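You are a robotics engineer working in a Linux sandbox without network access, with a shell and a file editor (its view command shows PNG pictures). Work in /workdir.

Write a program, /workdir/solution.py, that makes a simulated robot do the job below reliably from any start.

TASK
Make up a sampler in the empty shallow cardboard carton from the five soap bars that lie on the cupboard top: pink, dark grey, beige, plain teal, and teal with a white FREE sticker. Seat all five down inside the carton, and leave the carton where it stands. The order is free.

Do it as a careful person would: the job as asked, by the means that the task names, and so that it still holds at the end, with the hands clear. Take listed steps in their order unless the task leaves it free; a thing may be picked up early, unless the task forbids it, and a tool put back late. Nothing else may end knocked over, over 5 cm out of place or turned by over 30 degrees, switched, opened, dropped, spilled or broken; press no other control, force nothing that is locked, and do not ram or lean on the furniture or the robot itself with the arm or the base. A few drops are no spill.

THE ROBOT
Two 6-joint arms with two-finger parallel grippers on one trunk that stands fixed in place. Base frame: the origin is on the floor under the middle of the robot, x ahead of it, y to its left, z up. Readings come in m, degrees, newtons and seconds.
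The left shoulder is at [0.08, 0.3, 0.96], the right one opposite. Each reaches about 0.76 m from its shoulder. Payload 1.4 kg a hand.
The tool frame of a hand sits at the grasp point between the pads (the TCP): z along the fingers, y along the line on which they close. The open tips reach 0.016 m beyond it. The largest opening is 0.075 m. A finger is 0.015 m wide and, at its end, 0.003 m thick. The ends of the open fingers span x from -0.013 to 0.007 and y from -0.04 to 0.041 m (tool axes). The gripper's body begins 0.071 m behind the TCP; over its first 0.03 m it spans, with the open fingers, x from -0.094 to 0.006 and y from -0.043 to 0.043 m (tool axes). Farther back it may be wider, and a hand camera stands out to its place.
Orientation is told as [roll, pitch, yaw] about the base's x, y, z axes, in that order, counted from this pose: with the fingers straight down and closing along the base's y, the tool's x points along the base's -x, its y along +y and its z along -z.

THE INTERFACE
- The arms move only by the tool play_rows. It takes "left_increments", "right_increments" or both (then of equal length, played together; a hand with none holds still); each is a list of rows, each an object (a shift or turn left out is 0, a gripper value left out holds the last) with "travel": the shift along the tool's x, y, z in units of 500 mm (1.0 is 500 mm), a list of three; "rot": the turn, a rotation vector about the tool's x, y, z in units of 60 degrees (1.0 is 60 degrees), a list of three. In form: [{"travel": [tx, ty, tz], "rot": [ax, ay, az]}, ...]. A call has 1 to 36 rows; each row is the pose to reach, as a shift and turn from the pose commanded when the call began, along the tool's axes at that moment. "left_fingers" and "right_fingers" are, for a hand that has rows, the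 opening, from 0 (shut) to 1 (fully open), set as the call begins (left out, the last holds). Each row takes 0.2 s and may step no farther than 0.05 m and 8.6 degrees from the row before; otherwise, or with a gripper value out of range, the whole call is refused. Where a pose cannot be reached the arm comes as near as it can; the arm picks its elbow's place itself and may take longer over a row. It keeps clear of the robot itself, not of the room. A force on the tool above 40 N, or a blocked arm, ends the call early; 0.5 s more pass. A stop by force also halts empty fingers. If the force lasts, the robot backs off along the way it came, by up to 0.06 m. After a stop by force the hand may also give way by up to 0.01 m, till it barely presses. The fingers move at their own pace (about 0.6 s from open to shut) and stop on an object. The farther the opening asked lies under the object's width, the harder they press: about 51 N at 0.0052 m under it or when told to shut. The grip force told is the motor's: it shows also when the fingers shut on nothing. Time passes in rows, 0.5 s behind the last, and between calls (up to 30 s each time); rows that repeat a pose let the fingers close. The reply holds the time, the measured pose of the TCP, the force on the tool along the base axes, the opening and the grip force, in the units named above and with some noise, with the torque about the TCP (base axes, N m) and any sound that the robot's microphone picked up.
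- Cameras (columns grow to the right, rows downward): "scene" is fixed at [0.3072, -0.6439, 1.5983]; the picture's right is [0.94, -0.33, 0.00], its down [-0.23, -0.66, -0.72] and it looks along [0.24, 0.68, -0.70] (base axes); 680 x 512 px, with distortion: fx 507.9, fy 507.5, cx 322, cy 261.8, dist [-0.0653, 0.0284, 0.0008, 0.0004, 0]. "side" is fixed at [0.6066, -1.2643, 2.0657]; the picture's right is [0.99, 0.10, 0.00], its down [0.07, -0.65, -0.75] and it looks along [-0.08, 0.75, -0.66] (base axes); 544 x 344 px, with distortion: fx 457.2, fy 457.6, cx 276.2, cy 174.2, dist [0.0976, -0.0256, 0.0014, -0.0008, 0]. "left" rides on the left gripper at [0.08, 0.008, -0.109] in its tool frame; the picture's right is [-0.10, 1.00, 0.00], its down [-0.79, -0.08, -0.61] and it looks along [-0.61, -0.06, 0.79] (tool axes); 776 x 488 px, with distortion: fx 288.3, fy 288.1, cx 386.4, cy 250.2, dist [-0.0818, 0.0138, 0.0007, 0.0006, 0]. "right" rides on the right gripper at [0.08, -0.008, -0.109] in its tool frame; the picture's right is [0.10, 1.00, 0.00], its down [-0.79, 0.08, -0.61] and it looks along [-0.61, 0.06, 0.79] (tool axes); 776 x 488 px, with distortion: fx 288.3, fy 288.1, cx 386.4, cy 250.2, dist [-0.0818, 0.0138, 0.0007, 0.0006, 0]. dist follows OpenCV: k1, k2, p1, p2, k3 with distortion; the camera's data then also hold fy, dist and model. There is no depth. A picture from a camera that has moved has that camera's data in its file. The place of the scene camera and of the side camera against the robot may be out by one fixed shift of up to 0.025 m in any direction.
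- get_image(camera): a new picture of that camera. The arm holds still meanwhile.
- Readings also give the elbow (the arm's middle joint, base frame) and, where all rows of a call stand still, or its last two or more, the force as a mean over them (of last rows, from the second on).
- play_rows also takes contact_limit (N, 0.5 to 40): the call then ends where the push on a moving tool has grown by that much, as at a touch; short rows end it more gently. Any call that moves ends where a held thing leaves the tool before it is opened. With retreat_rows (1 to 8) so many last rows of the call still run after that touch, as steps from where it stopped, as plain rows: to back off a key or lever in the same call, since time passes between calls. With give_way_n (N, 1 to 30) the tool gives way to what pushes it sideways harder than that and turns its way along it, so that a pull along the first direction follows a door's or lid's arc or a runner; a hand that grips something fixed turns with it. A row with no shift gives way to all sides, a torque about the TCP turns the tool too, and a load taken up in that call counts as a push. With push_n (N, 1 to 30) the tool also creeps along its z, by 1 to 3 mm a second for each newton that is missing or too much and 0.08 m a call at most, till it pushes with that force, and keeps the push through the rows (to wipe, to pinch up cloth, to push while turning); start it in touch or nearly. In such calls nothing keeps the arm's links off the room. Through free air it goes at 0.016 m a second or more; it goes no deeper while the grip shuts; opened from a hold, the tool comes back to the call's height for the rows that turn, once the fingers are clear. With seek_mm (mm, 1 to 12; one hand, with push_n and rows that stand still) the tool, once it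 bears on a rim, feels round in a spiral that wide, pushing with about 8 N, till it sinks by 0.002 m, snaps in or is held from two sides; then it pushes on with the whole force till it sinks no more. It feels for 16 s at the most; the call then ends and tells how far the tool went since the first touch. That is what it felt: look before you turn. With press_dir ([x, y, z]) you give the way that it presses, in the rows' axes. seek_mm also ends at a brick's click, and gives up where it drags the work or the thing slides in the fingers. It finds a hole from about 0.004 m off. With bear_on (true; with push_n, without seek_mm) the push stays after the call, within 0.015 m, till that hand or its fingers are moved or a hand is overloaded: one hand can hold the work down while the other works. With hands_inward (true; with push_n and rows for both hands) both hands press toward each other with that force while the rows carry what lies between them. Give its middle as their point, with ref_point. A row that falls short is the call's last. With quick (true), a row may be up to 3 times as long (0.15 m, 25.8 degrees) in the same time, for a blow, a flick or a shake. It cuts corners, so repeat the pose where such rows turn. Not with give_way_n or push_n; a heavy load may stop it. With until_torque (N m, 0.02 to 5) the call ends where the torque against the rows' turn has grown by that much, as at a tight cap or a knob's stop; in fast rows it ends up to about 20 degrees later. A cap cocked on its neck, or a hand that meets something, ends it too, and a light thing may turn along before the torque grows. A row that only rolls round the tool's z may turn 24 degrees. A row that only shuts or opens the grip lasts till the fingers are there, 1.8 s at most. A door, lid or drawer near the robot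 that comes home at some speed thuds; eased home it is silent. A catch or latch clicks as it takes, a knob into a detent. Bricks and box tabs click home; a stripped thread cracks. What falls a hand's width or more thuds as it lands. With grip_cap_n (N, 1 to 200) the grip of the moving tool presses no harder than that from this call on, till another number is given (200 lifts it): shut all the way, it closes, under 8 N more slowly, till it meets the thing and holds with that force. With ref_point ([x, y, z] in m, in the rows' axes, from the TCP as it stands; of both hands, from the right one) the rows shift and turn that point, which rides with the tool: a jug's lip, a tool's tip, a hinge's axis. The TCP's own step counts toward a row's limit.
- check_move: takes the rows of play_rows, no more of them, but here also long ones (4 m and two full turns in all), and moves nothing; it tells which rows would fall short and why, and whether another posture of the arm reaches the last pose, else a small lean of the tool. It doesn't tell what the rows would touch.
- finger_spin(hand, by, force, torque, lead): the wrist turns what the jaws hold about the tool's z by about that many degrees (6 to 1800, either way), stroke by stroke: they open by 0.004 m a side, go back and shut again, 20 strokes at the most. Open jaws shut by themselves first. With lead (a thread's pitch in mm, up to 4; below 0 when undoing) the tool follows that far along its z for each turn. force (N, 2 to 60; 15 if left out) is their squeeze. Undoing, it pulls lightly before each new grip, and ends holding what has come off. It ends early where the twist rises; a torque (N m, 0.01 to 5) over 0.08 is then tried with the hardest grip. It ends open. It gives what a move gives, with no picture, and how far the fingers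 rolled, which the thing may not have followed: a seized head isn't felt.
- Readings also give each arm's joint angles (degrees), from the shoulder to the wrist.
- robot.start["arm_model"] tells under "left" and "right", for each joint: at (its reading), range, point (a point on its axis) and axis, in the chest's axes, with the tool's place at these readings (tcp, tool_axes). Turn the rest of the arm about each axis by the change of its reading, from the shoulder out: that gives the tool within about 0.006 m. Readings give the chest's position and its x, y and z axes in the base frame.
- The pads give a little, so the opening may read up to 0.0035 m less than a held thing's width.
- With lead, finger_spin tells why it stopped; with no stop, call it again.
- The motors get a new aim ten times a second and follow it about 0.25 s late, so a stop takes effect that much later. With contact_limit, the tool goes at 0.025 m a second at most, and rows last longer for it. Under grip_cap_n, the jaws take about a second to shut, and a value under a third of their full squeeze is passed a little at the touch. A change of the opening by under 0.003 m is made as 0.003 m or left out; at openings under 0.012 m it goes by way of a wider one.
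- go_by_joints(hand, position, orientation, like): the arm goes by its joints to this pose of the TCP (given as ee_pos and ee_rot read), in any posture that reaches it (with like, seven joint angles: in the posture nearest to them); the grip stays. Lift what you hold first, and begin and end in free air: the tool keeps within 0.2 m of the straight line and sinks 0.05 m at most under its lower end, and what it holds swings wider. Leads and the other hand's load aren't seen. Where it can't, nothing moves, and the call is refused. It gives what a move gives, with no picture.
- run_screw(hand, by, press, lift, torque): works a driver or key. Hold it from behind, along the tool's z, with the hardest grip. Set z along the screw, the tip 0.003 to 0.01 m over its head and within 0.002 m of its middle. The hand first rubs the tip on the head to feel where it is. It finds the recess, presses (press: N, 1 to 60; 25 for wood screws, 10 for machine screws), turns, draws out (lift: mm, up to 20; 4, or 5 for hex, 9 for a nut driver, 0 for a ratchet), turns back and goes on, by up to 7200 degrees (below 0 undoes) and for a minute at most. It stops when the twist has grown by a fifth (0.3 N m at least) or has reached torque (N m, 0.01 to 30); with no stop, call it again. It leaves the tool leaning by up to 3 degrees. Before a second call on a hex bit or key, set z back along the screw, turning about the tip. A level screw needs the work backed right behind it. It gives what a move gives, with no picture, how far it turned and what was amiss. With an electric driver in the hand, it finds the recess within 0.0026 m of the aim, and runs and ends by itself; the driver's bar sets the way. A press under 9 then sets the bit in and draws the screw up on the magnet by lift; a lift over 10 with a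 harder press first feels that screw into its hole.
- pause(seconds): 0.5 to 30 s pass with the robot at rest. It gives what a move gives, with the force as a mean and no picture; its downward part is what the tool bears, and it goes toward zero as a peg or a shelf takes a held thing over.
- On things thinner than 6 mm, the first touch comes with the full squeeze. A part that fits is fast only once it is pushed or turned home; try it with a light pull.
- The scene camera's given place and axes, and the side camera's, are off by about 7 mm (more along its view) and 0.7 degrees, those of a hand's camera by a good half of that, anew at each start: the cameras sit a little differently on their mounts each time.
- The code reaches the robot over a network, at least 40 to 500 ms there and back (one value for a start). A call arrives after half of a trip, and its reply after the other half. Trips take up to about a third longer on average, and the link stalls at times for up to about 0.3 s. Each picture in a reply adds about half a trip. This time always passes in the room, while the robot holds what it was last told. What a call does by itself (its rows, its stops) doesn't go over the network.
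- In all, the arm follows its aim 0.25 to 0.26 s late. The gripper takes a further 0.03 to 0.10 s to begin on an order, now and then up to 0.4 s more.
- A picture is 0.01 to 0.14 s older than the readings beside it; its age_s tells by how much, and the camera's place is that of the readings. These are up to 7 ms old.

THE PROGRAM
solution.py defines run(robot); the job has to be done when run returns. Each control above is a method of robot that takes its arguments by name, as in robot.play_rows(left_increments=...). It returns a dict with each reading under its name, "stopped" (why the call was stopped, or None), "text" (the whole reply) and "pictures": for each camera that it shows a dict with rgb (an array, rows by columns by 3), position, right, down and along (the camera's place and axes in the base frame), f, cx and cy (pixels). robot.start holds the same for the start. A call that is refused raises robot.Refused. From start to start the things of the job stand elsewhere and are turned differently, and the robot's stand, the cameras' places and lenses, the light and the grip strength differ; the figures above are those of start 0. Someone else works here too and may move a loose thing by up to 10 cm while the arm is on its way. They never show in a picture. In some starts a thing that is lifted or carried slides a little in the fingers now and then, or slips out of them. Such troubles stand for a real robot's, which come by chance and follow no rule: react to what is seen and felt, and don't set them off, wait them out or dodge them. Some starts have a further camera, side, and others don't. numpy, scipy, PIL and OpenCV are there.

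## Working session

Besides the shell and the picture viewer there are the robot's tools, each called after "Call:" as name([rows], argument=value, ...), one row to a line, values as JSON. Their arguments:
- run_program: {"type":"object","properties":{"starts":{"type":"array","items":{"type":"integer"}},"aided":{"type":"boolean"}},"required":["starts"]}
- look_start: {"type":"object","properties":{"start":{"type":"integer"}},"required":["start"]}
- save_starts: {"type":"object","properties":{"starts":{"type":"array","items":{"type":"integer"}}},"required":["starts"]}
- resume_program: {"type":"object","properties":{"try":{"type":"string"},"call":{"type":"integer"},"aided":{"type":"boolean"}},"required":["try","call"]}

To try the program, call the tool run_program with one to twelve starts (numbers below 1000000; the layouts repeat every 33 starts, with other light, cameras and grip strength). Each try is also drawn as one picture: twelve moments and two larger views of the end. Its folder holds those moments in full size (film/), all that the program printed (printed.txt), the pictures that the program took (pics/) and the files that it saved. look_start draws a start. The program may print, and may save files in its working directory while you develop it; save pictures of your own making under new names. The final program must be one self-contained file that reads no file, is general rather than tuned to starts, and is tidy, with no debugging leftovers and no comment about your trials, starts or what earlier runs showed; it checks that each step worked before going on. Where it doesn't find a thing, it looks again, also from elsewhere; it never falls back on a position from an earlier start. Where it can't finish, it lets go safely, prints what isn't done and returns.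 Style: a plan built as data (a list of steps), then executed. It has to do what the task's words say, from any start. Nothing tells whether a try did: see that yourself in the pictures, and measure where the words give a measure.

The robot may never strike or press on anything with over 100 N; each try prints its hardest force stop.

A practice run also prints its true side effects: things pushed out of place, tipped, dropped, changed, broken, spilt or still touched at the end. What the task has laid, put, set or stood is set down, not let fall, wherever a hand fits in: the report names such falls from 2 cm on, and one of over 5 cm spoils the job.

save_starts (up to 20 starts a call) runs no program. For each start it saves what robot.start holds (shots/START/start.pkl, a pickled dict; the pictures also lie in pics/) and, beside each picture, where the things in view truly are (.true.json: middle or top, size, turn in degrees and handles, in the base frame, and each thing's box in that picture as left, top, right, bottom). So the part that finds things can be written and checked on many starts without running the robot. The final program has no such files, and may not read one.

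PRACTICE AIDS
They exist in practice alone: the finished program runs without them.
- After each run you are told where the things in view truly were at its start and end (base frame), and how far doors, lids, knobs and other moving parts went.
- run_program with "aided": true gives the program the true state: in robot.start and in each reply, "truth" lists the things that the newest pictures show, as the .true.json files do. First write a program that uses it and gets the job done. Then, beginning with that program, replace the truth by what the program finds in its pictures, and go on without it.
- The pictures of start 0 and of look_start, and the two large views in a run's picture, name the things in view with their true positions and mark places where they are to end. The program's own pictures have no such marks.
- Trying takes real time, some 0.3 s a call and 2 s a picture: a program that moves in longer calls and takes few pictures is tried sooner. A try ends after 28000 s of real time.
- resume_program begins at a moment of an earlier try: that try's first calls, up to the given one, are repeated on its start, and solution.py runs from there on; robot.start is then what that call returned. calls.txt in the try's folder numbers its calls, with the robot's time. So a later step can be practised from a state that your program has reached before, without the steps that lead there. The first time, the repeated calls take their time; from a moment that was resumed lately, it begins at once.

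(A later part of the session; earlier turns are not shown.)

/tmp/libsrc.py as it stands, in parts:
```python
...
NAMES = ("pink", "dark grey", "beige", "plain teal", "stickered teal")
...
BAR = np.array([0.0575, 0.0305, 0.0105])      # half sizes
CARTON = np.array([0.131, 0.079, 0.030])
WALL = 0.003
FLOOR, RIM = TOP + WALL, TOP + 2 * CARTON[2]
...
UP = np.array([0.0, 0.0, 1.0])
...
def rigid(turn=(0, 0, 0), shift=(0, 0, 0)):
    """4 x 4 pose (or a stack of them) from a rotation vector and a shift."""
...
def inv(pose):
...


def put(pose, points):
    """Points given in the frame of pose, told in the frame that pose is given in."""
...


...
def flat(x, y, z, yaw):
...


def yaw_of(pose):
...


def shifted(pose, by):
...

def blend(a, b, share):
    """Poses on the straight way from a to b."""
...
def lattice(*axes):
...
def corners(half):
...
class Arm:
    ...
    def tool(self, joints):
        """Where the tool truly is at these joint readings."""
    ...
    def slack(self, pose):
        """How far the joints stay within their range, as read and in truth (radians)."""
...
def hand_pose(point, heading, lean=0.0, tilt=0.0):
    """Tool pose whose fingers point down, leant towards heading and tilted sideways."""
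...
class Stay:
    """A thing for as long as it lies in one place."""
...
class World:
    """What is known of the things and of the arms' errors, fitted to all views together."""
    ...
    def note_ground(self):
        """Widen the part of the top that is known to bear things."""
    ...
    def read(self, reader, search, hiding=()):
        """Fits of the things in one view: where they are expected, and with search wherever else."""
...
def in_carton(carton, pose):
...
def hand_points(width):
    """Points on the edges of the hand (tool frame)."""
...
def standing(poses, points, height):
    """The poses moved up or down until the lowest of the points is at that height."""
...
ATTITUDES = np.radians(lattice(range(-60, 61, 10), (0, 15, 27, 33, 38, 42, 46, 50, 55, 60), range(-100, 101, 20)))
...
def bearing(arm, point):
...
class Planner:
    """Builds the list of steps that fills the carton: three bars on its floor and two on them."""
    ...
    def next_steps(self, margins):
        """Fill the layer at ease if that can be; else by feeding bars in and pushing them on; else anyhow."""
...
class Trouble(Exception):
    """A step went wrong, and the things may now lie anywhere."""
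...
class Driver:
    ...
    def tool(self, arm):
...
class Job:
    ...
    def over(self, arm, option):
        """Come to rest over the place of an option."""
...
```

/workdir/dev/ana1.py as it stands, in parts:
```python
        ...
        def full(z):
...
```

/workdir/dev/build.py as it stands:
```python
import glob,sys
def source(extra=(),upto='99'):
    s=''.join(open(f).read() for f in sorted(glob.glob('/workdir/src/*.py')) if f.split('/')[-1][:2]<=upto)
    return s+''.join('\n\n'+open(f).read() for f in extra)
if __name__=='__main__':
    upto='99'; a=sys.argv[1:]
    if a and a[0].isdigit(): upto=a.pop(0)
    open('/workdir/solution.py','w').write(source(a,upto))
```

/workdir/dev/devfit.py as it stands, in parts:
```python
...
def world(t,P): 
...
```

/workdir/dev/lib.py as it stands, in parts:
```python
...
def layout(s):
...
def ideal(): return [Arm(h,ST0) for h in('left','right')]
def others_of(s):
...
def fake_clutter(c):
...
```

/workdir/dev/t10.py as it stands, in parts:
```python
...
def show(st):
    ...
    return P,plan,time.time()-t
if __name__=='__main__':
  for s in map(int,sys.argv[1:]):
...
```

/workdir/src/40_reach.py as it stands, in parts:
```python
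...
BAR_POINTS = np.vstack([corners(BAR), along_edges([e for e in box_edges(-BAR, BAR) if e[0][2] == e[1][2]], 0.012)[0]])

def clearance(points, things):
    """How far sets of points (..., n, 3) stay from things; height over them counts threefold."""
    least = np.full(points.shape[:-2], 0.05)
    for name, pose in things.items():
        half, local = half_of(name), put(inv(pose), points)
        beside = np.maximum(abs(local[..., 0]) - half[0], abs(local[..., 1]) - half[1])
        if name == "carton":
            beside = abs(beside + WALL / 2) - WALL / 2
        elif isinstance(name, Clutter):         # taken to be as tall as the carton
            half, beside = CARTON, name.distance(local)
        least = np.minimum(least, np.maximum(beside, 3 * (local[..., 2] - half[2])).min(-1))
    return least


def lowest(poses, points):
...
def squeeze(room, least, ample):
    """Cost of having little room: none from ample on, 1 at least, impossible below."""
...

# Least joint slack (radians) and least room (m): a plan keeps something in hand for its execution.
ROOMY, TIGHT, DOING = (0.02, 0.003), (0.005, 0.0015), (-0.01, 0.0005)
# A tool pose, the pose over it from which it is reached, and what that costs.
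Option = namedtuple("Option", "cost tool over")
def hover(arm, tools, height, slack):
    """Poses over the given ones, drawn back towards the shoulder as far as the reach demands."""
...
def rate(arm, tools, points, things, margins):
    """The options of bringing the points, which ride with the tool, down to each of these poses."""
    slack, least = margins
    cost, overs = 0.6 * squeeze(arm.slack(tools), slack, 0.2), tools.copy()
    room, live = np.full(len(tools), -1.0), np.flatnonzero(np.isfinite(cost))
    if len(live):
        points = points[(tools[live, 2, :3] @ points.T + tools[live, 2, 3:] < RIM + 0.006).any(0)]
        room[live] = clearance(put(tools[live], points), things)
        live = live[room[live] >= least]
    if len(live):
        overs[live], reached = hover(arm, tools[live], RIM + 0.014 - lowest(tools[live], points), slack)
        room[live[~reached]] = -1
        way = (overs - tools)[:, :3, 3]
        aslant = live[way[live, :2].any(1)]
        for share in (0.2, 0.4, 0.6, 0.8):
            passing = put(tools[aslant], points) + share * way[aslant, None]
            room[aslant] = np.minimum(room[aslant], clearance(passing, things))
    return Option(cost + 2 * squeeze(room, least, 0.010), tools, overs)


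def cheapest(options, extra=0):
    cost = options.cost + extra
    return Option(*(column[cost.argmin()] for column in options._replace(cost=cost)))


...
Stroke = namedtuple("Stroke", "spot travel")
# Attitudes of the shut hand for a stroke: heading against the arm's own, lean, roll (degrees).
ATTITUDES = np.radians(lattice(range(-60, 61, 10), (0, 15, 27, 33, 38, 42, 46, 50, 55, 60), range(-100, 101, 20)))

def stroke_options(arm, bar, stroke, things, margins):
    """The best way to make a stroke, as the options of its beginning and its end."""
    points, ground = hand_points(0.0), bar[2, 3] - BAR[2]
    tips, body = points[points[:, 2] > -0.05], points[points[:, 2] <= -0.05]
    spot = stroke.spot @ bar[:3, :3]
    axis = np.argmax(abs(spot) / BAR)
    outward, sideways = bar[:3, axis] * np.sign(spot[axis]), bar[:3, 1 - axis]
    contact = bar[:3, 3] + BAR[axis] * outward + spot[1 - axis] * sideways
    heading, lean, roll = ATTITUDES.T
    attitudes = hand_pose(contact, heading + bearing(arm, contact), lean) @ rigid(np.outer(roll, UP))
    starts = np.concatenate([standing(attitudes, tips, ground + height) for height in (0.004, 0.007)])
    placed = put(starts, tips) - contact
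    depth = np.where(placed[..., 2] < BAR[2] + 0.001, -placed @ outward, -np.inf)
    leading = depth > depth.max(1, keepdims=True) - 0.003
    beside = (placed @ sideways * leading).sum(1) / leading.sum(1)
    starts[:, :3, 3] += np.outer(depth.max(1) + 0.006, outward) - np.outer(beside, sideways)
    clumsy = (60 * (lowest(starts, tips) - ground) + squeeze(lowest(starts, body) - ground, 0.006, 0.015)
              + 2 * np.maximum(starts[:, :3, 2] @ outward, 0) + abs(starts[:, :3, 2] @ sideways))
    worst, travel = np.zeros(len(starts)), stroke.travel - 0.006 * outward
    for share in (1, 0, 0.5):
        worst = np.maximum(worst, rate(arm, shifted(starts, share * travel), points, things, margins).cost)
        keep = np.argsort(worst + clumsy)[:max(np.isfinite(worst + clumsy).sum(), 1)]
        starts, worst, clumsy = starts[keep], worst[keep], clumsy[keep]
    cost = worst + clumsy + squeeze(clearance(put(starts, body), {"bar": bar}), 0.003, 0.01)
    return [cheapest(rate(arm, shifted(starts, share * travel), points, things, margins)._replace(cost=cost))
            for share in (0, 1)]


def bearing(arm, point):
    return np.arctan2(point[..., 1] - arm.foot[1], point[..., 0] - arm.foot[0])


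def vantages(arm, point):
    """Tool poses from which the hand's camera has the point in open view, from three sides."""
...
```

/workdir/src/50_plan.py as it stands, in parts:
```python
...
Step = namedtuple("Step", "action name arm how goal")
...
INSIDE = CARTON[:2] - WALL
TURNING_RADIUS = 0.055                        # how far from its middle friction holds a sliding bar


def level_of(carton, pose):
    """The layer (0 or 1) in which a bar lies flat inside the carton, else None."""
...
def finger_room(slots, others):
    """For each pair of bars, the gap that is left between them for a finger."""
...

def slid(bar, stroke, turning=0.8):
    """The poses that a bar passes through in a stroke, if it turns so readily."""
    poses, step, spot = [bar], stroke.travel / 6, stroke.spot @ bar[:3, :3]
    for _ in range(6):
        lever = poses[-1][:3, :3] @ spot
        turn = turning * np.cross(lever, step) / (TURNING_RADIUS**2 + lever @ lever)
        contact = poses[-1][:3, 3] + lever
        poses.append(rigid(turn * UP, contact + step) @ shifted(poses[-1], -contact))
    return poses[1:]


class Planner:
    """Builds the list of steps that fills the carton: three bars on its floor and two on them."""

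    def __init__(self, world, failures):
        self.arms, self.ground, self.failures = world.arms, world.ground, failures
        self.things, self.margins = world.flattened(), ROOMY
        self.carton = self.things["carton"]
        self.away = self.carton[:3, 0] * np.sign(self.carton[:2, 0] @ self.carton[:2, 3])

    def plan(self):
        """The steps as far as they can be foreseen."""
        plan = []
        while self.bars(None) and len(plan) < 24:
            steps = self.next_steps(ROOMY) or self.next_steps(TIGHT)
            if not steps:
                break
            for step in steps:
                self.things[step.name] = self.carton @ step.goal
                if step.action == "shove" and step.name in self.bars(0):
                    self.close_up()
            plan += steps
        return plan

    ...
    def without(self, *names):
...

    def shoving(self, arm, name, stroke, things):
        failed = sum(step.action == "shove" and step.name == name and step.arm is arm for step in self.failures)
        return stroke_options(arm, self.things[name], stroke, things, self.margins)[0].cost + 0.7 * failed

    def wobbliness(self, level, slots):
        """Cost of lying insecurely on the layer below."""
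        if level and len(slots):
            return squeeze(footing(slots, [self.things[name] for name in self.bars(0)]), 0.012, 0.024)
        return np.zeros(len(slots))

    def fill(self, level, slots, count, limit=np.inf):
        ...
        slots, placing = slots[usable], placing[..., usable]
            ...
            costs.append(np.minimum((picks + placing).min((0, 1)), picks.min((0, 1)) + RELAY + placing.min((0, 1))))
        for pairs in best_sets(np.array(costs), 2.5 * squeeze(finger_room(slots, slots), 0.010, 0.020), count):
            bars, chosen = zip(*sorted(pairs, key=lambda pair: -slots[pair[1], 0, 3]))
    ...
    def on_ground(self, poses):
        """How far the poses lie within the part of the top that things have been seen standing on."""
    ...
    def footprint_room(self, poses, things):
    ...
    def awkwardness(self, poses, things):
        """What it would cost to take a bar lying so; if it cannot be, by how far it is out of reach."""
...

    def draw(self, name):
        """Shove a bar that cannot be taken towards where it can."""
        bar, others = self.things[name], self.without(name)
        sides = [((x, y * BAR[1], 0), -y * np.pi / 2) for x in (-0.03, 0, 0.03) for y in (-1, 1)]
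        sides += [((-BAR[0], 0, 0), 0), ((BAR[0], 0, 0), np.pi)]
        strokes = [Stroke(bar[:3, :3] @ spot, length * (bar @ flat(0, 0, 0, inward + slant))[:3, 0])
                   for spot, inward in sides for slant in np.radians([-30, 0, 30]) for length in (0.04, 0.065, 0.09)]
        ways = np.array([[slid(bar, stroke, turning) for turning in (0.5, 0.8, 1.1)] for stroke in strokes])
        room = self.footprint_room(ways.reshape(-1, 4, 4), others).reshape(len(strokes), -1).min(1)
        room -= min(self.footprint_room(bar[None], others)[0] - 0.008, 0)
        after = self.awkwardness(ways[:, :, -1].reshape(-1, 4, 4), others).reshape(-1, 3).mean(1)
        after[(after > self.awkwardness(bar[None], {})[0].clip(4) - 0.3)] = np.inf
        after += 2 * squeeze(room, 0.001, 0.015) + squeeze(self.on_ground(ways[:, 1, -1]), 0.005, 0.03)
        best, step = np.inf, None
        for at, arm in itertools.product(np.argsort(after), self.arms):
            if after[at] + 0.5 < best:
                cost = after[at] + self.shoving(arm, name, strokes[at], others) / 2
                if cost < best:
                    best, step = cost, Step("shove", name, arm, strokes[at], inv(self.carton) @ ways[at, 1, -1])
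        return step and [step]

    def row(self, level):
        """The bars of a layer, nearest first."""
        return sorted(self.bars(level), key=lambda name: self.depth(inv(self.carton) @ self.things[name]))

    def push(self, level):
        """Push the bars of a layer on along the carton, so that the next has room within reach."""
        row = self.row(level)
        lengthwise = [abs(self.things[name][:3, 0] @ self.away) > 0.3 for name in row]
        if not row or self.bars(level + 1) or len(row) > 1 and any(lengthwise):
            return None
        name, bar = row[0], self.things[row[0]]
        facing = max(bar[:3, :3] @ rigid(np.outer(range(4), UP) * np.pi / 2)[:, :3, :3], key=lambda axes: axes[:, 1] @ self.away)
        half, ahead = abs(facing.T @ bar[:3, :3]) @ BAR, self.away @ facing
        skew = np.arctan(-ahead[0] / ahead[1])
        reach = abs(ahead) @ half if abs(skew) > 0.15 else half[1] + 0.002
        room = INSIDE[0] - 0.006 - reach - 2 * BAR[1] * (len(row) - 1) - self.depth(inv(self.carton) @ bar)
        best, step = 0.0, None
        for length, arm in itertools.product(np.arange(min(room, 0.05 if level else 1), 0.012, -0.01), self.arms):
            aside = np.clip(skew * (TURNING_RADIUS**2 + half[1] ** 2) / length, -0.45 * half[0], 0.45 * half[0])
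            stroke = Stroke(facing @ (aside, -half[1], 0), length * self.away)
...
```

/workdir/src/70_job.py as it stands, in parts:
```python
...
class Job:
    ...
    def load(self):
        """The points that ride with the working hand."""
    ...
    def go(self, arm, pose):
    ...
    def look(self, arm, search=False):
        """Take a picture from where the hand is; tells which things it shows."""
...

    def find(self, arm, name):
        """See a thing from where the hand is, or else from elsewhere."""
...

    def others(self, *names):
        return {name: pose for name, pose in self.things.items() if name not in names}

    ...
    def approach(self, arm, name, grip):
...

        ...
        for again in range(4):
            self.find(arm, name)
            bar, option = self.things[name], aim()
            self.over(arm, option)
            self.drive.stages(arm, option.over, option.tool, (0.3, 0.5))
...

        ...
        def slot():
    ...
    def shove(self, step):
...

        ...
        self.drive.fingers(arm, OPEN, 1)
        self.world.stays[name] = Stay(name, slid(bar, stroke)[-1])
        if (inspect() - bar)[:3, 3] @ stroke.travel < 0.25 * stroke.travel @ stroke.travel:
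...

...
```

View /workdir/view/a.png

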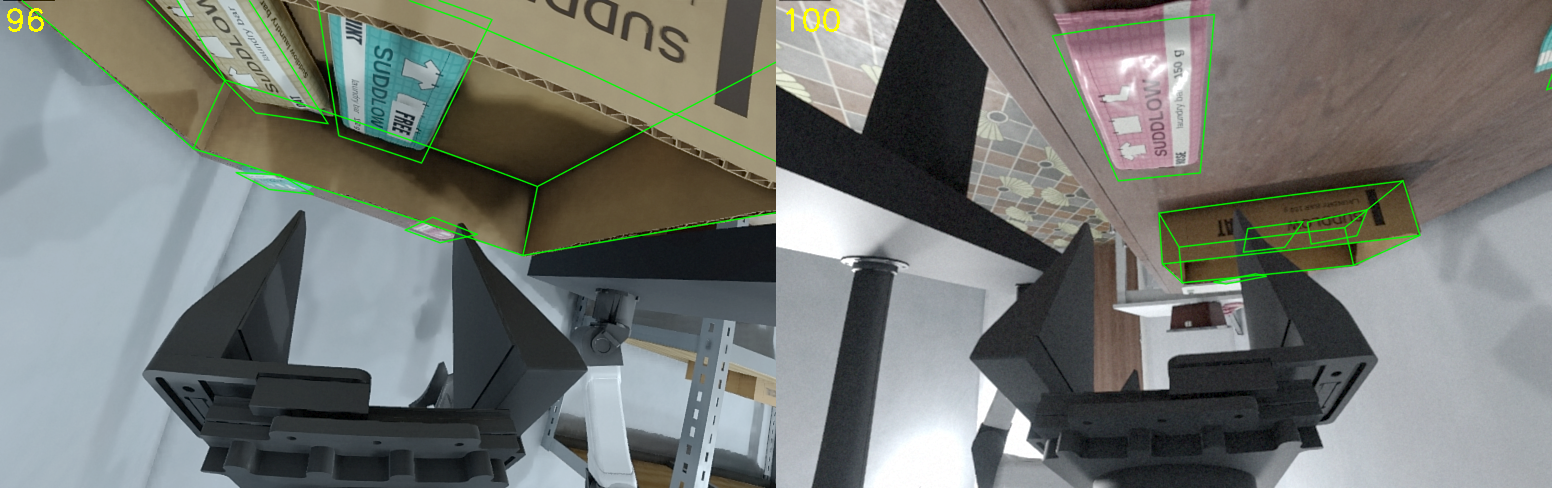

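```bash
cd /workdir; cp -r src /tmp/src_v2; python3 - <<'E'
import re
def sub(f,a,b,n=1):
    s=open(f).read(); assert s.count(a)>=1,(f,a); open(f,'w').write(s.replace(a,b) if n==0 else s.replace(a,b,n))
def between(f,a,b,new):
    s=open(f).read(); i=s.index(a); j=s.index(b,i) if b else len(s); open(f,'w').write(s[:i]+new+s[j:])
R='src/40_reach.py'; P='src/50_plan.py'; J='src/70_job.py'
sub(R,'''def clearance(points, things):
    """How far sets of points (..., n, 3) stay from things; height over them counts threefold."""''','''def clearance(points, things, rise=3):
    """How far sets of points (..., n, 3) stay from things; height over them counts rise times."""''')
sub(R,"3 * (local[..., 2] - half[2])","rise * (local[..., 2] - half[2])")
between(R,"# Least joint slack","# A tool pose",'''# Least joint slack (radians), least and ample room (m), and how much height counts as room.
# A plan keeps something in hand for its execution.
Margins = namedtuple("Margins", "slack least ample rise", defaults=(0.01, 3))
ROOMY, TIGHT, DOING = Margins(0.02, 0.003), Margins(0.005, 0.0015), Margins(-0.01, 0.0005)
''')
between(R,"    slack, least = margins","def cheapest",'''    slack, least, ample, rise = margins
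    cost, overs = 0.6 * squeeze(arm.slack(tools), slack, 0.2), tools.copy()
    room, live = np.full(len(tools), -1.0), np.flatnonzero(np.isfinite(cost))
    if len(live):
        points = points[(tools[live, 2, :3] @ points.T + tools[live, 2, 3:] < RIM + 0.003 + ample / rise).any(0)]
        room[live] = clearance(put(tools[live], points), things, rise)
        live = live[room[live] >= least]
    if len(live):
        overs[live], reached = hover(arm, tools[live], RIM + 0.014 - lowest(tools[live], points), slack)
        room[live[~reached]] = -1
        way = (overs - tools)[:, :3, 3]
        aslant = live[way[live, :2].any(1)]
        for share in (0.2, 0.4, 0.6, 0.8):
            passing = put(tools[aslant], points) + share * way[aslant, None]
            room[aslant] = np.minimum(room[aslant], clearance(passing, things))
    return Option(cost + 2 * squeeze(room, least, ample), tools, overs)


''')
between(R,"    worst, travel = np.zeros(len(starts))","def bearing",'''    worst, travel = np.zeros(len(starts)), stroke.travel - 0.006 * outward
    margins = Margins(margins.slack, margins.least + 0.005, 0.022, 1)       # a touch would drag things along
    for share in (1, 0, 0.5, 0.25, 0.75):
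        keep = np.argsort(worst + clumsy)[:np.clip(np.isfinite(worst + clumsy).sum(), 1, 150 if share % 1 else None)]
        starts, worst, clumsy = starts[keep], worst[keep], clumsy[keep]
        worst = np.maximum(worst, rate(arm, shifted(starts, share * travel), points, things, margins).cost)
    cost = 1.5 * worst + clumsy + squeeze(clearance(put(starts, body), {"bar": bar}), 0.003, 0.01)
    return [cheapest(rate(arm, shifted(starts, share * travel), points, things, margins)._replace(cost=cost))
            for share in (0, 1)]


''')
sub(P,'''TURNING_RADIUS = 0.055                        # how far from its middle friction holds a sliding bar
''','')
between(P,"def slid(","class Planner",'''def strokes_on(bar, spots, slants, lengths):
    """Strokes against the ends of a bar and against spots along its sides."""
    sides = [((x, y * BAR[1], 0), -y * np.pi / 2) for x in spots for y in (-1, 1)]
    sides += [((x * BAR[0], y / 2, 0), (1 + x) * np.pi / 2) for x in (-1, 1) for y in spots]
    strokes = [(bar[:3, :3] @ spot, length * flat(0, 0, 0, yaw_of(bar) + inward + slant)[:3, 0])
               for spot, inward in sides for slant in np.radians(slants) for length in lengths]
    return Stroke(*np.swapaxes(strokes, 0, 1))


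def slides(bar, strokes, radius):
    """The poses that a bar passes through, by stroke, guess and time; friction holds it at about that radius."""
    misses = np.cross(UP, strokes.travel / np.linalg.norm(strokes.travel, axis=1, keepdims=True))[:, None]
    spot = strokes.spot[:, None] + misses * np.array([[-0.002], [0], [0.002]])
    lever, step, turn, poses = spot, strokes.travel[:, None] / 6, 0, []
    for count in range(1, 7):
        turn = turn + UP * np.cross(lever, step) / (radius**2 + (spot**2).sum(2, keepdims=True))
        lever = put(rigid(turn), spot[..., None, :])[..., 0, :]
        poses.append(rigid(turn, bar[:3, 3] + spot + count * step - lever) @ shifted(bar, -bar[:3, 3]))
    return np.stack(poses, 2)


''')
between(P,"    def shoving(","    def wobbliness",'')
between(P,"    def draw(",None,'''    def draw(self, name):
        """Shove a bar that cannot be taken towards where it can."""
        bar, others = self.things[name], self.without(name)
        strokes = strokes_on(bar, (-0.03, 0, 0.03), (-30, 0, 30), (0.04, 0.065, 0.09))
        ways = slides(bar, strokes, 0.064)
        room = self.footprint_room(ways.reshape(-1, 4, 4), others).reshape(len(ways), -1).min(1)
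        room -= min(self.footprint_room(bar[None], others)[0] - 0.008, 0)
        costs = self.awkwardness(ways[:, :, -1].reshape(-1, 4, 4), others).reshape(-1, 3).mean(1)
        costs[costs > self.awkwardness(bar[None], {})[0].clip(4) - 0.3] = np.inf
        costs += 2 * squeeze(room, 0.001, 0.015) + squeeze(self.on_ground(ways[:, 1, -1]), 0.005, 0.03)
        return self.shove(name, strokes, ways[:, 1, -1], 2 * costs, others)

    def span(self, poses):
        """Where bars begin and end along the carton, and how much room they leave to its sides."""
        points = put(poses, corners(BAR)) - self.carton[:3, 3]
        depths = points @ self.away
        return depths.min(-1), depths.max(-1), INSIDE[1] - abs(points @ self.carton[:3, 1]).max(-1)

    def row(self, level):
        """The bars of a layer, nearest first."""
        return sorted(self.bars(level), key=lambda name: self.span(self.things[name])[0])

    def push(self, level):
        """Push the bars of a layer on along the carton, so that the next has room within reach."""
        row = self.row(level)
        if not row or self.bars(level + 1):
            return None
        (rear, *rears), (_, *fronts), (beside, *_) = self.span(np.array([self.things[name] for name in row]))
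        bar, lengths = self.things[row[0]], (0.012, 0.02, 0.03, 0.04)
        strokes = strokes_on(bar, np.arange(-0.036, 0.037, 0.003), (-15, 0, 15), lengths)
        ways = slides(bar, strokes, 0.02)
        behind, ahead, aside = self.span(ways[:, :, -1])
        room = INSIDE[0] - ahead.max(1) - (sum(fronts) - sum(rears))
        gain = behind.mean(1) - rear
        costs = (squeeze(gain, 0.006, 0.008) - 80 * gain + squeeze(room, 0.002, 0.008)
                 + squeeze(aside.min(1) - min(beside - 0.004, 0), 0.002, 0.012))
        costs[np.isfinite(costs)] += self.wobbliness(level, ways[np.isfinite(costs), 1, -1])
        by_length = costs.reshape(-1, len(lengths))
        by_length[by_length > by_length.min(0)] = np.inf
        return self.shove(row[0], strokes, ways[:, 1, -1], costs, self.without(*row))

    def shove(self, name, strokes, ends, costs, things):
        """The step for the stroke whose outcome and making cost least together."""
        best, steps = np.inf, None
        for at, arm in itertools.product(np.argsort(costs), self.arms):
            if costs[at] + 1 < best:
                stroke = Stroke(strokes.spot[at], strokes.travel[at])
                failed = sum(step.action == "shove" and step.name == name and step.arm is arm for step in self.failures)
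                cost = costs[at] + stroke_options(arm, self.things[name], stroke, things, self.margins)[0].cost + failed
                if cost < best:
                    best, steps = cost, [Step("shove", name, arm, stroke, inv(self.carton) @ ends[at])]
        return steps

    def close_up(self, row):
        """Move each bar of a row on as far as the one before it demands."""
        for before, name in zip(row, row[1:]):
            overlap = self.span(self.things[before])[1] - self.span(self.things[name])[0]
            self.things[name] = shifted(self.things[name], max(overlap, 0) * self.away)


def best_sets(costs, crowding, count):
    """Cheap ways to pair up to three bars with as many slots, best first; costs is by bar and slot."""
    sets = []
    for first, added in enumerate(costs.min(0, initial=np.inf) + crowding):
        free = np.flatnonzero(np.isfinite(added))
        totals = (np.zeros(()), added[free], added[free, None] + added[free] + crowding[np.ix_(free, free)])[count - 1]
        if np.isfinite(totals).any():
            sets.append(sorted([first, *free[list(np.unravel_index(totals.argmin(), totals.shape))]]))
    ways = [(costs[bars, slots].sum() + sum(crowding[pair] for pair in itertools.combinations(slots, 2)), bars, slots)
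            for slots in set(map(tuple, sets)) for bars in itertools.permutations(range(len(costs)), count)]
    cheapest_of = {slots: bars for _, bars, slots in sorted(ways, reverse=True)}
    return [list(zip(bars, slots)) for cost, bars, slots in sorted(ways) if cheapest_of[slots] == bars and cost < np.inf]
''')
sub(P,'''                self.things[step.name] = self.carton @ step.goal
                if step.action == "shove" and step.name in self.bars(0):
                    self.close_up()
''','''                level = level_of(self.carton, self.things[step.name])
                row = self.row(level) if step.action == "shove" and level is not None else []
                self.things[step.name] = self.carton @ step.goal
                self.close_up(row)
''')
sub(P,"squeeze(finger_room(slots, slots), 0.010, 0.020), count):","squeeze(finger_room(slots, slots), 0.010, 0.020), count)[:60:4]:")
sub(J,"Stay(name, slid(bar, stroke)[-1])","Stay(name, self.things[\"carton\"] @ step.goal)")
sub(J,'''            self.find(arm, name)
            return self.things[name]
''','''            self.find(arm, name, *["carton"] * in_carton(np.eye(4), step.goal))
            return self.things[name]
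''')
between(J,"    def find(","    def others",'''    def find(self, arm, *names):
        """See things from where the hand is, or else from elsewhere."""
        shown = self.look(arm, search=self.grip is None)
        for name in names:
            for pose in list(vantages(arm, self.world.stays[name].pose[:3, 3])):
                if name not in shown:
                    self.go(arm, shifted(pose, max(RIM + 0.025 - lowest(pose, self.load()), 0) * UP))
                    shown |= self.look(arm, search=self.grip is None)
            if name not in shown:
                raise Trouble(f"the {name} is not where it was")

''')
E
cd dev; sed -i 's/in_carton(np.eye(4), step.goal))/int(in_carton(np.eye(4), step.goal)))/' ../src/70_job.py; (python3 t10.py 0 17 4 > /tmp/o1.txt &  python3 t10.py 3 16 6 13 > /tmp/o2.txt; wait); cat /tmp/o1.txt /tmp/o2.txt
```

```text
0 24s ok c:pin:L(46,0)>0(-41,-7,90) s:pin:L([-30,-4],[11,1])>0(-29,-7,90) s:pin:L([-28,-13],[18,7])>0(-10,-2,91) s:pin:L([-30,-4],[11,1])>0(2,-1,91) s:pin:L([-30,-4],[19,3])>0(22,-1,91) s:pin:L([-30,-4],[29,4])>0(52,-1,91) s:pin:L([-30,-4],[29,4])>0(82,-0,91) s:pin:L([-31,4],[11,-1])>0(94,-4,90) c:bei:L(46,0)>0(-41,-7,90) s:bei:L([-30,-4],[11,1])>0(-29,-7,90) s:bei:L([-28,-13],[18,7])>0(-10,-2,91) s:bei:L([-30,-4],[11,1])>0(2,-1,91) s:bei:L([-30,-4],[19,3])>0(22,-1,91) c:dar:R(14,0)>T(-181,-135,132) c:dar:L(46,0)>0(-53,0,90) s:sti:R([-6,-59],[-10,64])>T(-99,-243,52) c:sti:R(37,0)>T(-156,-179,132) c:sti:L(46,35)>1(18,0,105) s:pla:L([29,31],[-89,-3])>T(20,245,115) c:pla:L(46,0)>1(-62,-0,105)
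17 13s ok c:dar:R(46,0)>0(-47,-0,90) s:dar:R([-28,10],[11,-4])>0(-35,-0,90) s:dar:R([-28,10],[11,-4])>0(-23,-0,90) s:dar:R([-28,10],[28,-10])>0(7,-0,90) s:dar:R([-28,10],[28,-10])>0(37,-0,90) s:dar:R([-28,10],[28,-10])>0(67,-0,90) s:dar:R([-28,10],[18,-6])>0(87,-0,90) c:sti:R(46,0)>0(-47,-0,90) s:sti:R([-28,10],[11,-4])>0(-35,-0,90) s:sti:R([-28,10],[11,-4])>0(-23,-0,90) s:sti:R([-28,10],[28,-10])>0(7,-0,90) s:sti:R([-28,10],[11,-4])>0(19,-0,90) c:pin:L(37,0)>T(-243,53,20) c:pin:R(46,18)>0(-58,7,90) c:pla:L(46,35)>T(-215,63,20) c:pla:R(46,35)>1(34,-0,60) c:bei:L(37,0)>T(-242,139,40) c:bei:R(46,0)>1(-60,-0,60)
4 22s ok c:pin:R(46,0)>0(29,0,90) s:pin:R([-29,7],[38,-10])>0(-11,-0,90) s:pin:R([-29,7],[38,-10])>0(-51,-0,90) s:pin:R([-29,7],[28,-7])>0(-81,-0,90) c:sti:R(26,35)>0(-6,-7,90) c:dar:R(46,18)>0(76,-7,90) s:pla:L([28,32],[-89,-6])>T(29,-172,140) c:pla:L(46,18)>T(134,-174,35) c:pla:R(46,35)>1(-62,0,75) s:bei:L([0,57],[-45,-77])>T(105,-251,130) c:bei:L(46,0)>1(47,-17,0)
3 20s ok c:pin:L(46,0)>0(-53,-7,90) s:pin:L([-28,-14],[18,8])>0(-33,-2,91) s:pin:R([-29,-5],[39,7])>0(7,-1,91) s:pin:L([-29,-5],[39,7])>0(47,-1,91) s:pin:R([-29,-5],[39,7])>0(87,-0,91) c:bei:L(46,18)>0(12,-7,90) c:dar:R(26,35)>0(-64,-0,90) c:sti:R(46,0)>1(57,-8,180) s:pla:L([-26,53],[-20,-61])>T(65,164,115) c:pla:L(46,0)>1(-62,-0,105)
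16 18s ok c:pin:L(46,0)>0(-53,0,90) s:pin:L([-20,22],[20,-21])>0(-23,0,90) s:pin:L([-20,22],[27,-29])>0(17,-0,90) s:pin:L([-20,22],[27,-29])>0(57,-0,90) s:pin:L([-20,22],[20,-21])>0(87,-0,90) c:bei:L(46,0)>0(6,0,90) c:sti:R(46,18)>0(-82,7,90) c:pla:L(46,18)>1(27,0,75) s:dar:R([-56,-17],[18,35])>T(261,-180,65) c:dar:R(46,18)>1(-62,0,75)
6 14s ok c:bei:L(46,18)>0(70,-7,90) c:sti:R(37,0)>0(0,-7,90) c:pin:L(46,0)>0(-76,-7,90) c:pla:L(46,35)>1(62,-0,105) c:dar:R(26,0)>1(-57,-17,0)
13 17s ok c:sti:R(46,0)>0(82,-0,90) c:pin:L(37,0)>0(-0,-7,90) c:bei:R(46,35)>0(-76,7,90) s:pla:L([25,34],[-88,-14])>T(14,193,150) c:pla:L(46,0)>1(52,0,165) c:dar:R(26,0)>1(-75,-0,90)
```

```bash
cd /workdir/dev; cat > t11.py <<'E'
from lib import *
arms=ideal()
for s in map(int,sys.argv[1:]):
    c=layout(s)['carton']; away=c[:3,0]*np.sign(c[:2,0]@c[:2,3]); sg=np.sign(c[:2,0]@c[:2,3])
    for d in (-.053,-.041,-.02,0,.03,.06):
        out=[]
        bar=c@flat(sg*d,0,WALL+BAR[2]-CARTON[2],np.pi/2)
        for L in (.012,.02,.03,.04):
            best=None
            for arm in arms:
                t=time.time(); b,e=stroke_options(arm,bar,Stroke(-BAR[1]*away,L*away),{'carton':c},ROOMY); t=time.time()-t
                if best is None or b.cost<best[0].cost: best=b,e,arm
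            b,e,arm=best; r=min(clearance(put(blend(b.tool,e.tool,np.linspace(0,1,9)),hand_points(0.0)),{'carton':c},1))
            out.append('%d:%s c%.1f r%.0f sl%.2f lean%.0f'%(L*1000,arm.name[0],b.cost,r*1000,min(arm.slack(e.tool),arm.slack(b.tool)),np.degrees(np.arccos(-b.tool[2,2]))))
        print(s,int(d*1000),' | '.join(out),'%.2fs'%t)
E
python3 t11.py 0 17
```

```text
0 -53 12:l cinf r1 sl0.06 lean42 | 20:l cinf r-1 sl0.22 lean38 | 30:l cinf r-1 sl0.19 lean38 | 40:l cinf r-1 sl0.08 lean38 0.03s
0 -41 12:l c3.9 r9 sl0.14 lean46 | 20:l cinf r-1 sl0.16 lean38 | 30:l cinf r-1 sl0.31 lean42 | 40:l cinf r-1 sl0.20 lean42 0.02s
0 -20 12:l c2.7 r12 sl0.15 lean42 | 20:l c3.0 r10 sl0.15 lean42 | 30:l c3.7 r9 sl0.10 lean42 | 40:l cinf r1 sl0.17 lean46 0.02s
0 0 12:l c1.4 r15 sl0.26 lean46 | 20:l c1.4 r15 sl0.16 lean46 | 30:r c4.0 r9 sl0.07 lean50 | 40:l cinf r-1 sl0.18 lean46 0.02s
0 30 12:l c1.6 r17 sl0.02 lean46 | 20:l c1.8 r14 sl0.18 lean50 | 30:l c2.9 r13 sl0.03 lean50 | 40:l c3.4 r9 sl0.07 lean50 0.02s
0 60 12:l c2.1 r16 sl0.04 lean50 | 20:l c2.3 r13 sl0.23 lean55 | 30:l c2.7 r13 sl0.09 lean55 | 40:l cinf r-0 sl0.03 lean55 0.02s
17 -53 12:l cinf r7 sl-0.30 lean0 | 20:l cinf r7 sl-0.30 lean0 | 30:l cinf r7 sl-0.30 lean0 | 40:l cinf r7 sl-0.30 lean0 0.03s
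17 -41 12:r c3.8 r8 sl0.19 lean42 | 20:r c3.8 r9 sl0.04 lean42 | 30:l cinf r15 sl-0.30 lean0 | 40:l cinf r15 sl-0.30 lean0 0.03s
17 -20 12:r c2.6 r12 sl0.24 lean42 | 20:r c2.7 r12 sl0.14 lean42 | 30:r c3.6 r10 sl0.02 lean42 | 40:r c3.7 r9 sl0.16 lean46 0.03s
17 0 12:r c1.9 r12 sl0.12 lean46 | 20:r c2.3 r12 sl0.13 lean46 | 30:r c3.8 r9 sl0.14 lean50 | 40:r c4.3 r9 sl0.10 lean50 0.02s
17 30 12:r c2.0 r16 sl0.05 lean46 | 20:r c2.2 r12 sl0.20 lean50 | 30:r c2.3 r12 sl0.04 lean50 | 40:r c3.3 r9 sl0.05 lean50 0.02s
17 60 12:r c2.3 r13 sl0.30 lean55 | 20:r c2.3 r13 sl0.21 lean55 | 30:r c2.6 r13 sl0.09 lean55 | 40:l cinf r13 sl-0.30 lean0 0.02s
```

```bash
cd /workdir; cat > dev/ed.py <<'E'
def sub(f,a,b,n=1):
    s=open(f).read(); assert s.count(a)>=1,(f,a); open(f,'w').write(s.replace(a,b) if n==0 else s.replace(a,b,n))
def between(f,a,b,new):
    s=open(f).read(); i=s.index(a); j=s.index(b,i) if b else len(s); open(f,'w').write(s[:i]+new+s[j:])
G,V,W,R,P,M,J=['/workdir/src/'+n+'.py' for n in '10_geometry 20_vision 30_world 40_reach 50_plan 60_motion 70_job'.split()]
E
cd dev; python3 - <<'E'
from ed import *
between(R,"ATTITUDES =","def bearing",'''ATTITUDES = np.radians(lattice(range(-60, 61, 8), (0, 15, 25, 30, *range(35, 60, 3)), range(-102, 103, 12)))


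def touching(arm, bar, spot):
    """Poses of the shut hand just short of a spot on a bar's side, and how clumsy each is."""
    points, ground = hand_points(0.0), bar[2, 3] - BAR[2]
    tips, body = points[points[:, 2] > -0.02], points[points[:, 2] <= -0.05]
    spot = spot @ bar[:3, :3]
    axis = np.argmax(abs(spot) / BAR)
    outward, sideways = bar[:3, axis] * np.sign(spot[axis]), bar[:3, 1 - axis]
    contact = bar[:3, 3] + BAR[axis] * outward + spot[1 - axis] * sideways
    heading, lean, roll = ATTITUDES.T
    attitudes = hand_pose(contact, heading + bearing(arm, contact), lean) @ rigid(np.outer(roll, UP))
    attitudes = attitudes[arm.slack(attitudes) > -0.3]
    tools = np.concatenate([standing(attitudes, tips, ground + height) for height in (0.004, 0.007)])
    placed = put(tools, tips) - contact
    depth = np.where(placed[..., 2] < BAR[2] + 0.001, -placed @ outward, -np.inf)
    leading = depth > depth.max(1, keepdims=True) - 0.003
    beside = (placed @ sideways * leading).sum(1) / leading.sum(1)
    tools[:, :3, 3] += np.outer(depth.max(1), outward) - np.outer(beside, sideways)
    clumsy = (60 * (lowest(tools, tips) - ground) + squeeze(lowest(tools, body) - ground, 0.006, 0.015)
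              + 2 * np.maximum(tools[:, :3, 2] @ outward, 0) + abs(tools[:, :3, 2] @ sideways)
              + squeeze(clearance(put(tools, body), {"bar": bar}), 0.003, 0.01))
    return tools[np.isfinite(clumsy)], clumsy[np.isfinite(clumsy)], outward


def stroke_options(arm, bar, stroke, things, margins):
    """The best way to make a stroke, as the options of its beginning and its end; the hand may turn between them."""
    def rated(tools):
        return rate(arm, tools, hand_points(0.0), things, Margins(margins.slack, margins.least + 0.005, 0.022, 1))

    tools, clumsy, outward = touching(arm, bar, stroke.spot)
    if not len(tools):
        return [Option(np.inf, None, None)] * 2
    begins, ends = rated(shifted(tools, 0.006 * outward)), rated(shifted(tools, stroke.travel))
    some = np.argsort(begins.cost + clumsy)[:150]
    turns = np.arccos(np.clip((np.einsum("aij,bij->ab", tools[some, :3, :3], tools[:, :3, :3]) - 1) / 2, -1, 1))
    costs = (begins.cost + clumsy)[some, None] / 2 + (ends.cost + clumsy) / 2 + turns + 3 * turns**2
    best, first, last = np.inf, 0, 0
    for row, end in zip(*np.unravel_index(np.argsort(costs, axis=None)[:60], costs.shape)):
        if costs[row, end] < best:
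            cost = costs[row, end] + rated(blend(begins.tool[some[row]], ends.tool[end], np.arange(1, 6) / 6)).cost.max()
            best, first, last = min((best, first, last), (cost, some[row], end))
    return Option(best, begins.tool[first], begins.over[first]), Option(best, ends.tool[last], ends.over[last])


''')
E
sed -i "s/            b,e,arm=best; r=/            b,e,arm=best\n            if np.isinf(b.cost): out.append('-'); continue\n            r=/; s/lean%.0f'%/lean%.0f turn%.0f'%/; s/np.degrees(np.arccos(-b.tool\[2,2\]))))/np.degrees(np.arccos(-b.tool[2,2])),np.degrees(apart(b.tool,e.tool)[1])))/" t11.py; python3 t11.py 0 17 3
```

```text
0 -53 12:l c4.8 r9 sl0.10 lean44 turn16 | 20:l c4.9 r9 sl0.10 lean44 turn25 | 30:l c5.2 r9 sl0.10 lean44 turn24 | 40:l c5.5 r9 sl0.10 lean44 turn24 0.14s
0 -41 12:l c3.9 r9 sl0.06 lean38 turn8 | 20:l c3.9 r9 sl0.10 lean38 turn9 | 30:l c4.4 r9 sl0.12 lean38 turn10 | 40:l c4.4 r9 sl0.08 lean38 turn10 0.12s
0 -20 12:l c2.4 r11 sl0.19 lean38 turn9 | 20:l c2.4 r11 sl0.08 lean38 turn12 | 30:l c2.4 r11 sl0.13 lean38 turn14 | 40:l c2.6 r10 sl0.21 lean38 turn9 0.14s
0 0 12:l c1.1 r15 sl0.10 lean47 turn0 | 20:l c1.4 r16 sl0.07 lean44 turn9 | 30:l c2.0 r16 sl0.07 lean41 turn11 | 40:l c2.1 r15 sl0.13 lean41 turn13 0.09s
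0 30 12:l c1.2 r19 sl0.11 lean44 turn3 | 20:l c1.2 r17 sl0.19 lean44 turn9 | 30:l c1.4 r17 sl0.23 lean44 turn11 | 40:l c1.5 r17 sl0.10 lean44 turn11 0.07s
0 60 12:l c1.5 r17 sl0.05 lean50 turn0 | 20:l c2.0 r14 sl0.12 lean50 turn3 | 30:l c2.6 r13 sl0.09 lean50 turn20 | 40:l c2.8 r12 sl0.10 lean50 turn21 0.02s
17 -53 12:r c4.1 r9 sl0.09 lean41 turn8 | 20:r c4.2 r9 sl0.13 lean41 turn16 | 30:r c4.3 r9 sl0.04 lean44 turn18 | 40:r c4.3 r9 sl0.11 lean44 turn11 0.18s
17 -41 12:r c3.1 r11 sl0.15 lean41 turn11 | 20:r c3.4 r11 sl0.13 lean41 turn17 | 30:r c3.5 r11 sl0.10 lean41 turn10 | 40:r c3.7 r10 sl0.18 lean41 turn17 0.18s
17 -20 12:r c2.5 r12 sl0.06 lean38 turn9 | 20:r c2.5 r12 sl0.17 lean38 turn10 | 30:r c2.8 r12 sl0.05 lean38 turn10 | 40:r c2.9 r11 sl0.12 lean38 turn12 0.19s
17 0 12:r c1.5 r15 sl0.19 lean44 turn3 | 20:r c1.6 r15 sl0.11 lean44 turn3 | 30:r c1.9 r16 sl0.07 lean41 turn11 | 40:r c1.9 r14 sl0.16 lean41 turn13 0.13s
17 30 12:r c1.1 r19 sl0.12 lean44 turn3 | 20:r c1.3 r17 sl0.11 lean44 turn9 | 30:r c1.4 r17 sl0.18 lean44 turn11 | 40:r c1.8 r17 sl0.05 lean44 turn11 0.08s
17 60 12:r c1.9 r16 sl0.12 lean50 turn12 | 20:r c2.0 r15 sl0.19 lean50 turn12 | 30:r c2.4 r14 sl0.07 lean50 turn12 | 40:r c3.0 r12 sl0.11 lean50 turn13 0.06s
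3 -53 12:l c2.6 r14 sl0.20 lean44 turn12 | 20:l c2.6 r14 sl0.13 lean44 turn12 | 30:l c2.8 r13 sl0.16 lean44 turn11 | 40:l c3.0 r14 sl0.07 lean41 turn11 0.29s
3 -41 12:r c1.7 r15 sl0.08 lean30 turn9 | 20:r c1.8 r13 sl0.10 lean25 turn10 | 30:r c1.8 r13 sl0.25 lean25 turn12 | 40:r c1.8 r13 sl0.18 lean25 turn16 0.29s
3 -20 12:r c0.4 r20 sl0.23 lean30 turn0 | 20:r c0.5 r20 sl0.11 lean30 turn0 | 30:r c0.5 r20 sl0.30 lean30 turn5 | 40:r c0.8 r17 sl0.34 lean30 turn8 0.22s
3 0 12:r c0.3 r22 sl0.17 lean35 turn0 | 20:r c0.4 r19 sl0.48 lean38 turn3 | 30:r c1.0 r19 sl0.20 lean30 turn10 | 40:r c1.0 r18 sl0.17 lean35 turn10 0.17s
3 30 12:r c0.6 r22 sl0.22 lean38 turn0 | 20:r c0.6 r21 sl0.22 lean38 turn0 | 30:r c0.7 r21 sl0.26 lean38 turn3 | 40:r c0.8 r21 sl0.11 lean38 turn3 0.13s
3 60 12:r c0.6 r22 sl0.27 lean44 turn0 | 20:r c0.7 r22 sl0.16 lean44 turn0 | 30:r c0.9 r18 sl0.31 lean47 turn0 | 40:r c0.9 r18 sl0.17 lean47 turn0 0.11s
```

```bash
cd /workdir/dev; sed -i 's/tips, body = points\[points\[:, 2\] > -0.02\]/tips, body = points[points[:, 2] > -0.05]/' ../src/40_reach.py; cat > mc.py <<'E'
from t10 import *
def gen(seed):
    rng=np.random.default_rng(seed); s=int(rng.integers(20)) if seed%2 else int(rng.choice([0,17,3,4,16,5,6,13,19,9])); T0=layout(s); c=others_of(s); cl=fake_clutter(c)
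    while True:
        T={}; off=np.r_[rng.uniform(-.015,.015,2),0]
        for n in sorted(T0,key=lambda n:n!='carton'):
            for _ in range(200):
                p=T0[n]; q=flat(*(p[:3,3]+off+np.r_[rng.uniform(-.02,.02,2)*(1 if n=='carton' else 2),0]),rng.uniform(-np.pi,np.pi))
                if n=='carton' or (not in_carton(T['carton'],q) and clearance(put(q,BAR_POINTS),{**T,**cl})>.02 and q[0,3]<.75): T[n]=q; break
        if len(T)==6: return s,T,c,rng
def fits(T,n,q):
    c=T['carton']; l=put(inv(c)@q,corners(BAR))
    if in_carton(c,q) and (abs(l[:,:2])>INSIDE).any(): return False
    same=[p for k,p in T.items() if k not in(n,'carton') and abs(p[2,3]-q[2,3])<.008]
    return not same or clearance(put(q,BAR_POINTS),dict(enumerate(same)))>-.001
def sim(seed,verbose=False):
    s,T,c,rng=gen(seed); log=[]; t0=time.time(); w=World(ideal()); w.clutter=fake_clutter(c); c0=T['carton']; tmax=0
    w.stays={n:Stay(n,p) for n,p in T.items()}; w.note_ground()
    for k in range(36):
        w.stays={n:Stay(n,p) for n,p in T.items()}; P=Planner(w,[])
        if not P.bars(None): break
        t=time.time(); st=P.next_steps(ROOMY); tight=not st; st=st or P.next_steps(TIGHT); tmax=max(tmax,time.time()-t)
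        if not st: break
        st=st[0]; log.append('!'*tight+show(st)); goal=T['carton']@st.goal
        for _ in range(50):
            if st.action=='carry': q=flat(*(goal[:3,3]+np.r_[rng.normal(0,.003,2),0]),yaw_of(goal)+rng.normal(0,.03))
            else:
                inside=in_carton(T['carton'],goal); d=np.cross(UP,st.how.travel)/np.linalg.norm(st.how.travel)
                tr=st.how.travel*(1+rng.normal(-.003,.002)/np.linalg.norm(st.how.travel))+d*rng.normal(0,.002)
                q=slides(T[st.name],Stroke((st.how.spot+d*rng.normal(0,.002))[None],tr[None]),(.02 if inside else .064)*np.exp(rng.normal(0,.2)))[0,1,-1]
            if fits(T,st.name,q): break
        else: q=goal
        lev=level_of(T['carton'],T[st.name]); row=P.row(lev) if st.action=='shove' and lev is not None else []
        P.things[st.name]=q; P.close_up(row); T={n:P.things[n] for n in T}
    left=[n for n in NAMES if level_of(T['carton'],T[n]) is None]
    print(seed,'L%d'%s,'carton(%.0f,%.0f|%.0f)'%(*c0[:2,3]*1000,np.degrees(yaw_of(c0))),'%.0fs max%.0fs'%(time.time()-t0,tmax),len(log),'FAIL '+str(left) if left else 'ok','tight'*any('!' in l for l in log),' '.join(log) if left or verbose or len(log)>20 else '',flush=True)
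    return T,w
if __name__=='__main__':
    a=sys.argv[1:]
    if a[0]=='v': 
        for seed in a[1:]: sim(int(seed),True)
    else:
        for seed in range(*map(int,a)): sim(seed)
E
export OMP_NUM_THREADS=1 OPENBLAS_NUM_THREADS=1; (timeout 560 python3 mc.py 0 60 > /tmp/o1.txt 2>&1 & timeout 560 python3 mc.py 100 160 > /tmp/o2.txt 2>&1; wait); cat /tmp/o1.txt /tmp/o2.txt | cut -c1-900
```

```text
0 L19 carton(392,-99|149) 22s max7s 5 ok  
1 L9 carton(604,-68|-28) 12s max3s 6 ok  
2 L19 carton(396,-85|82) 17s max7s 5 ok  
3 L16 carton(624,39|-24) 20s max6s 12 ok  
4 L13 carton(561,24|-44) 12s max3s 6 ok  
5 L13 carton(578,-12|-42) 15s max4s 8 ok  
6 L16 carton(619,62|48) 9s max2s 6 ok  
7 L18 carton(533,-44|6) 13s max4s 5 ok  
8 L13 carton(603,14|-39) 8s max2s 6 ok  
9 L8 carton(505,-28|150) 16s max5s 6 ok  
10 L13 carton(554,15|-131) 12s max4s 6 ok  
11 L2 carton(431,-51|154) 22s max6s 7 ok  
12 L6 carton(576,-6|-97) 9s max3s 5 ok  
13 L17 carton(691,-81|161) 16s max3s 15 ok  
14 L17 carton(700,-61|17) 8s max4s 2 FAIL ['pink', 'beige', 'plain teal']  c:dar:R(46,0)>0(-60,-6,180) c:sti:R(46,0)>1(-52,-9,15)
15 L18 carton(505,-20|-127) 16s max5s 5 ok  
16 L5 carton(607,72|-172) 15s max3s 9 ok  
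17 L14 carton(485,0|-41) 18s max6s 5 ok  
18 L19 carton(408,-86|23) 23s max7s 6 ok  
19 L11 carton(531,17|79) 13s max4s 5 ok  
20 L19 carton(418,-113|-154) 22s max7s 6 ok  
21 L6 carton(562,21|173) 14s max4s 6 ok  
22 L13 carton(574,-9|176) 14s max4s 7 ok  
23 L0 carton(659,14|127) 17s max5s 12 ok  
24 L4 carton(621,-58|25) 18s max5s 10 ok  
25 L10 carton(484,61|-110) 23s max6s 6 ok  
26 L19 carton(419,-98|17) 28s max7s 7 ok  
27 L0 carton(657,25|104) 6s max2s 6 ok  
28 L6 carton(568,-1|-61) 11s max4s 5 ok  
29 L18 carton(505,-32|-173) 19s max6s 5 ok  
30 L17 carton(692,-74|132) 17s max2s 14 ok  
31 L10 carton(490,101|-166) 17s max5s 5 ok  
32 L19 carton(413,-94|170) 22s max7s 6 ok  
33 L17 carton(682,-57|-51) 15s max3s 12 ok  
34 L0 carton(687,11|104) 11s max2s 9 FAIL ['dark grey', 'stickered teal']  c:pin:L(46,0)>0(41,-0,90) s:pin:L([-8,29],[5,-29])>0(14,1,91) s:pin:L([-6,29],[8,-39])>0(-24,4,89) s:pin:L([-7,29],[7,-29])>0(-52,2,91) s:pin:L([-7,29],[2,-11])>0(-61,2,90) c:bei:L(46,0)>0(41,-0,90) s:bei:L([-6,29],[9,-38])>0(2,2,89) s:bei:L([-12,29],[2,-19])>0(-13,1,91) c:pla:L(46,35)>1(0,-0,75)
100 L13 carton(562,18|35) 15s max4s 6 ok  
101 L6 carton(574,9|152) 11s max3s 5 ok  
102 L16 carton(623,63|-13) 23s max5s 13 ok  
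103 L11 carton(542,36|-143) 14s max4s 5 ok  
104 L13 carton(568,-9|91) 16s max4s 7 ok  
105 L5 carton(630,63|-106) 12s max3s 8 ok  
106 L5 carton(600,86|-130) 9s max3s 5 ok  
107 L2 carton(459,-40|-152) 20s max6s 6 ok  
108 L0 carton(668,-3|-153) 25s max5s 16 ok  
109 L11 carton(540,42|-110) 14s max4s 6 ok  
110 L5 carton(615,75|135) 14s max2s 10 ok  
111 L9 carton(569,-39|-141) 10s max3s 5 ok  
112 L17 carton(681,-81|-1) 18s max3s 17 ok  
113 L5 carton(609,67|180) 15s max3s 9 ok  
114 L17 carton(687,-71|52) 14s max2s 15 ok  
115 L12 carton(580,-7|-138) 9s max3s 5 ok  
116 L3 carton(652,-10|35) 14s max4s 10 ok  
117 L2 carton(434,-36|-71) 25s max7s 6 ok  
118 L4 carton(626,-68|-167) 19s max3s 14 ok  
119 L8 carton(493,-20|-171) 18s max6s 5 ok  
120 L4 carton(617,-67|23) 18s max3s 10 ok  
121 L5 carton(612,92|106) 12s max3s 7 ok  
122 L19 carton(397,-89|2) 21s max7s 5 ok  
123 L0 carton(644,-2|112) 20s max9s 10 ok  
124 L19 carton(436,-78|158) 39s max18s 7 ok  
125 L9 carton(575,-45|-17) 12s max4s 6 ok  
126 L4 carton(656,-91|-143) 19s max3s 15 ok  
127 L10 carton(512,76|31) 21s max5s 6 ok  
128 L13 carton(572,-14|31) 11s max4s 5 ok  
129 L11 carton(544,54|105) 13s max4s 5 ok  
130 L13 carton(561,9|-16) 15s max4s 6 ok  
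131 L9 carton(562,-66|175) 12s max4s 5 ok  
132 L19 carton(442,-77|40) 22s max6s 7 ok  
```

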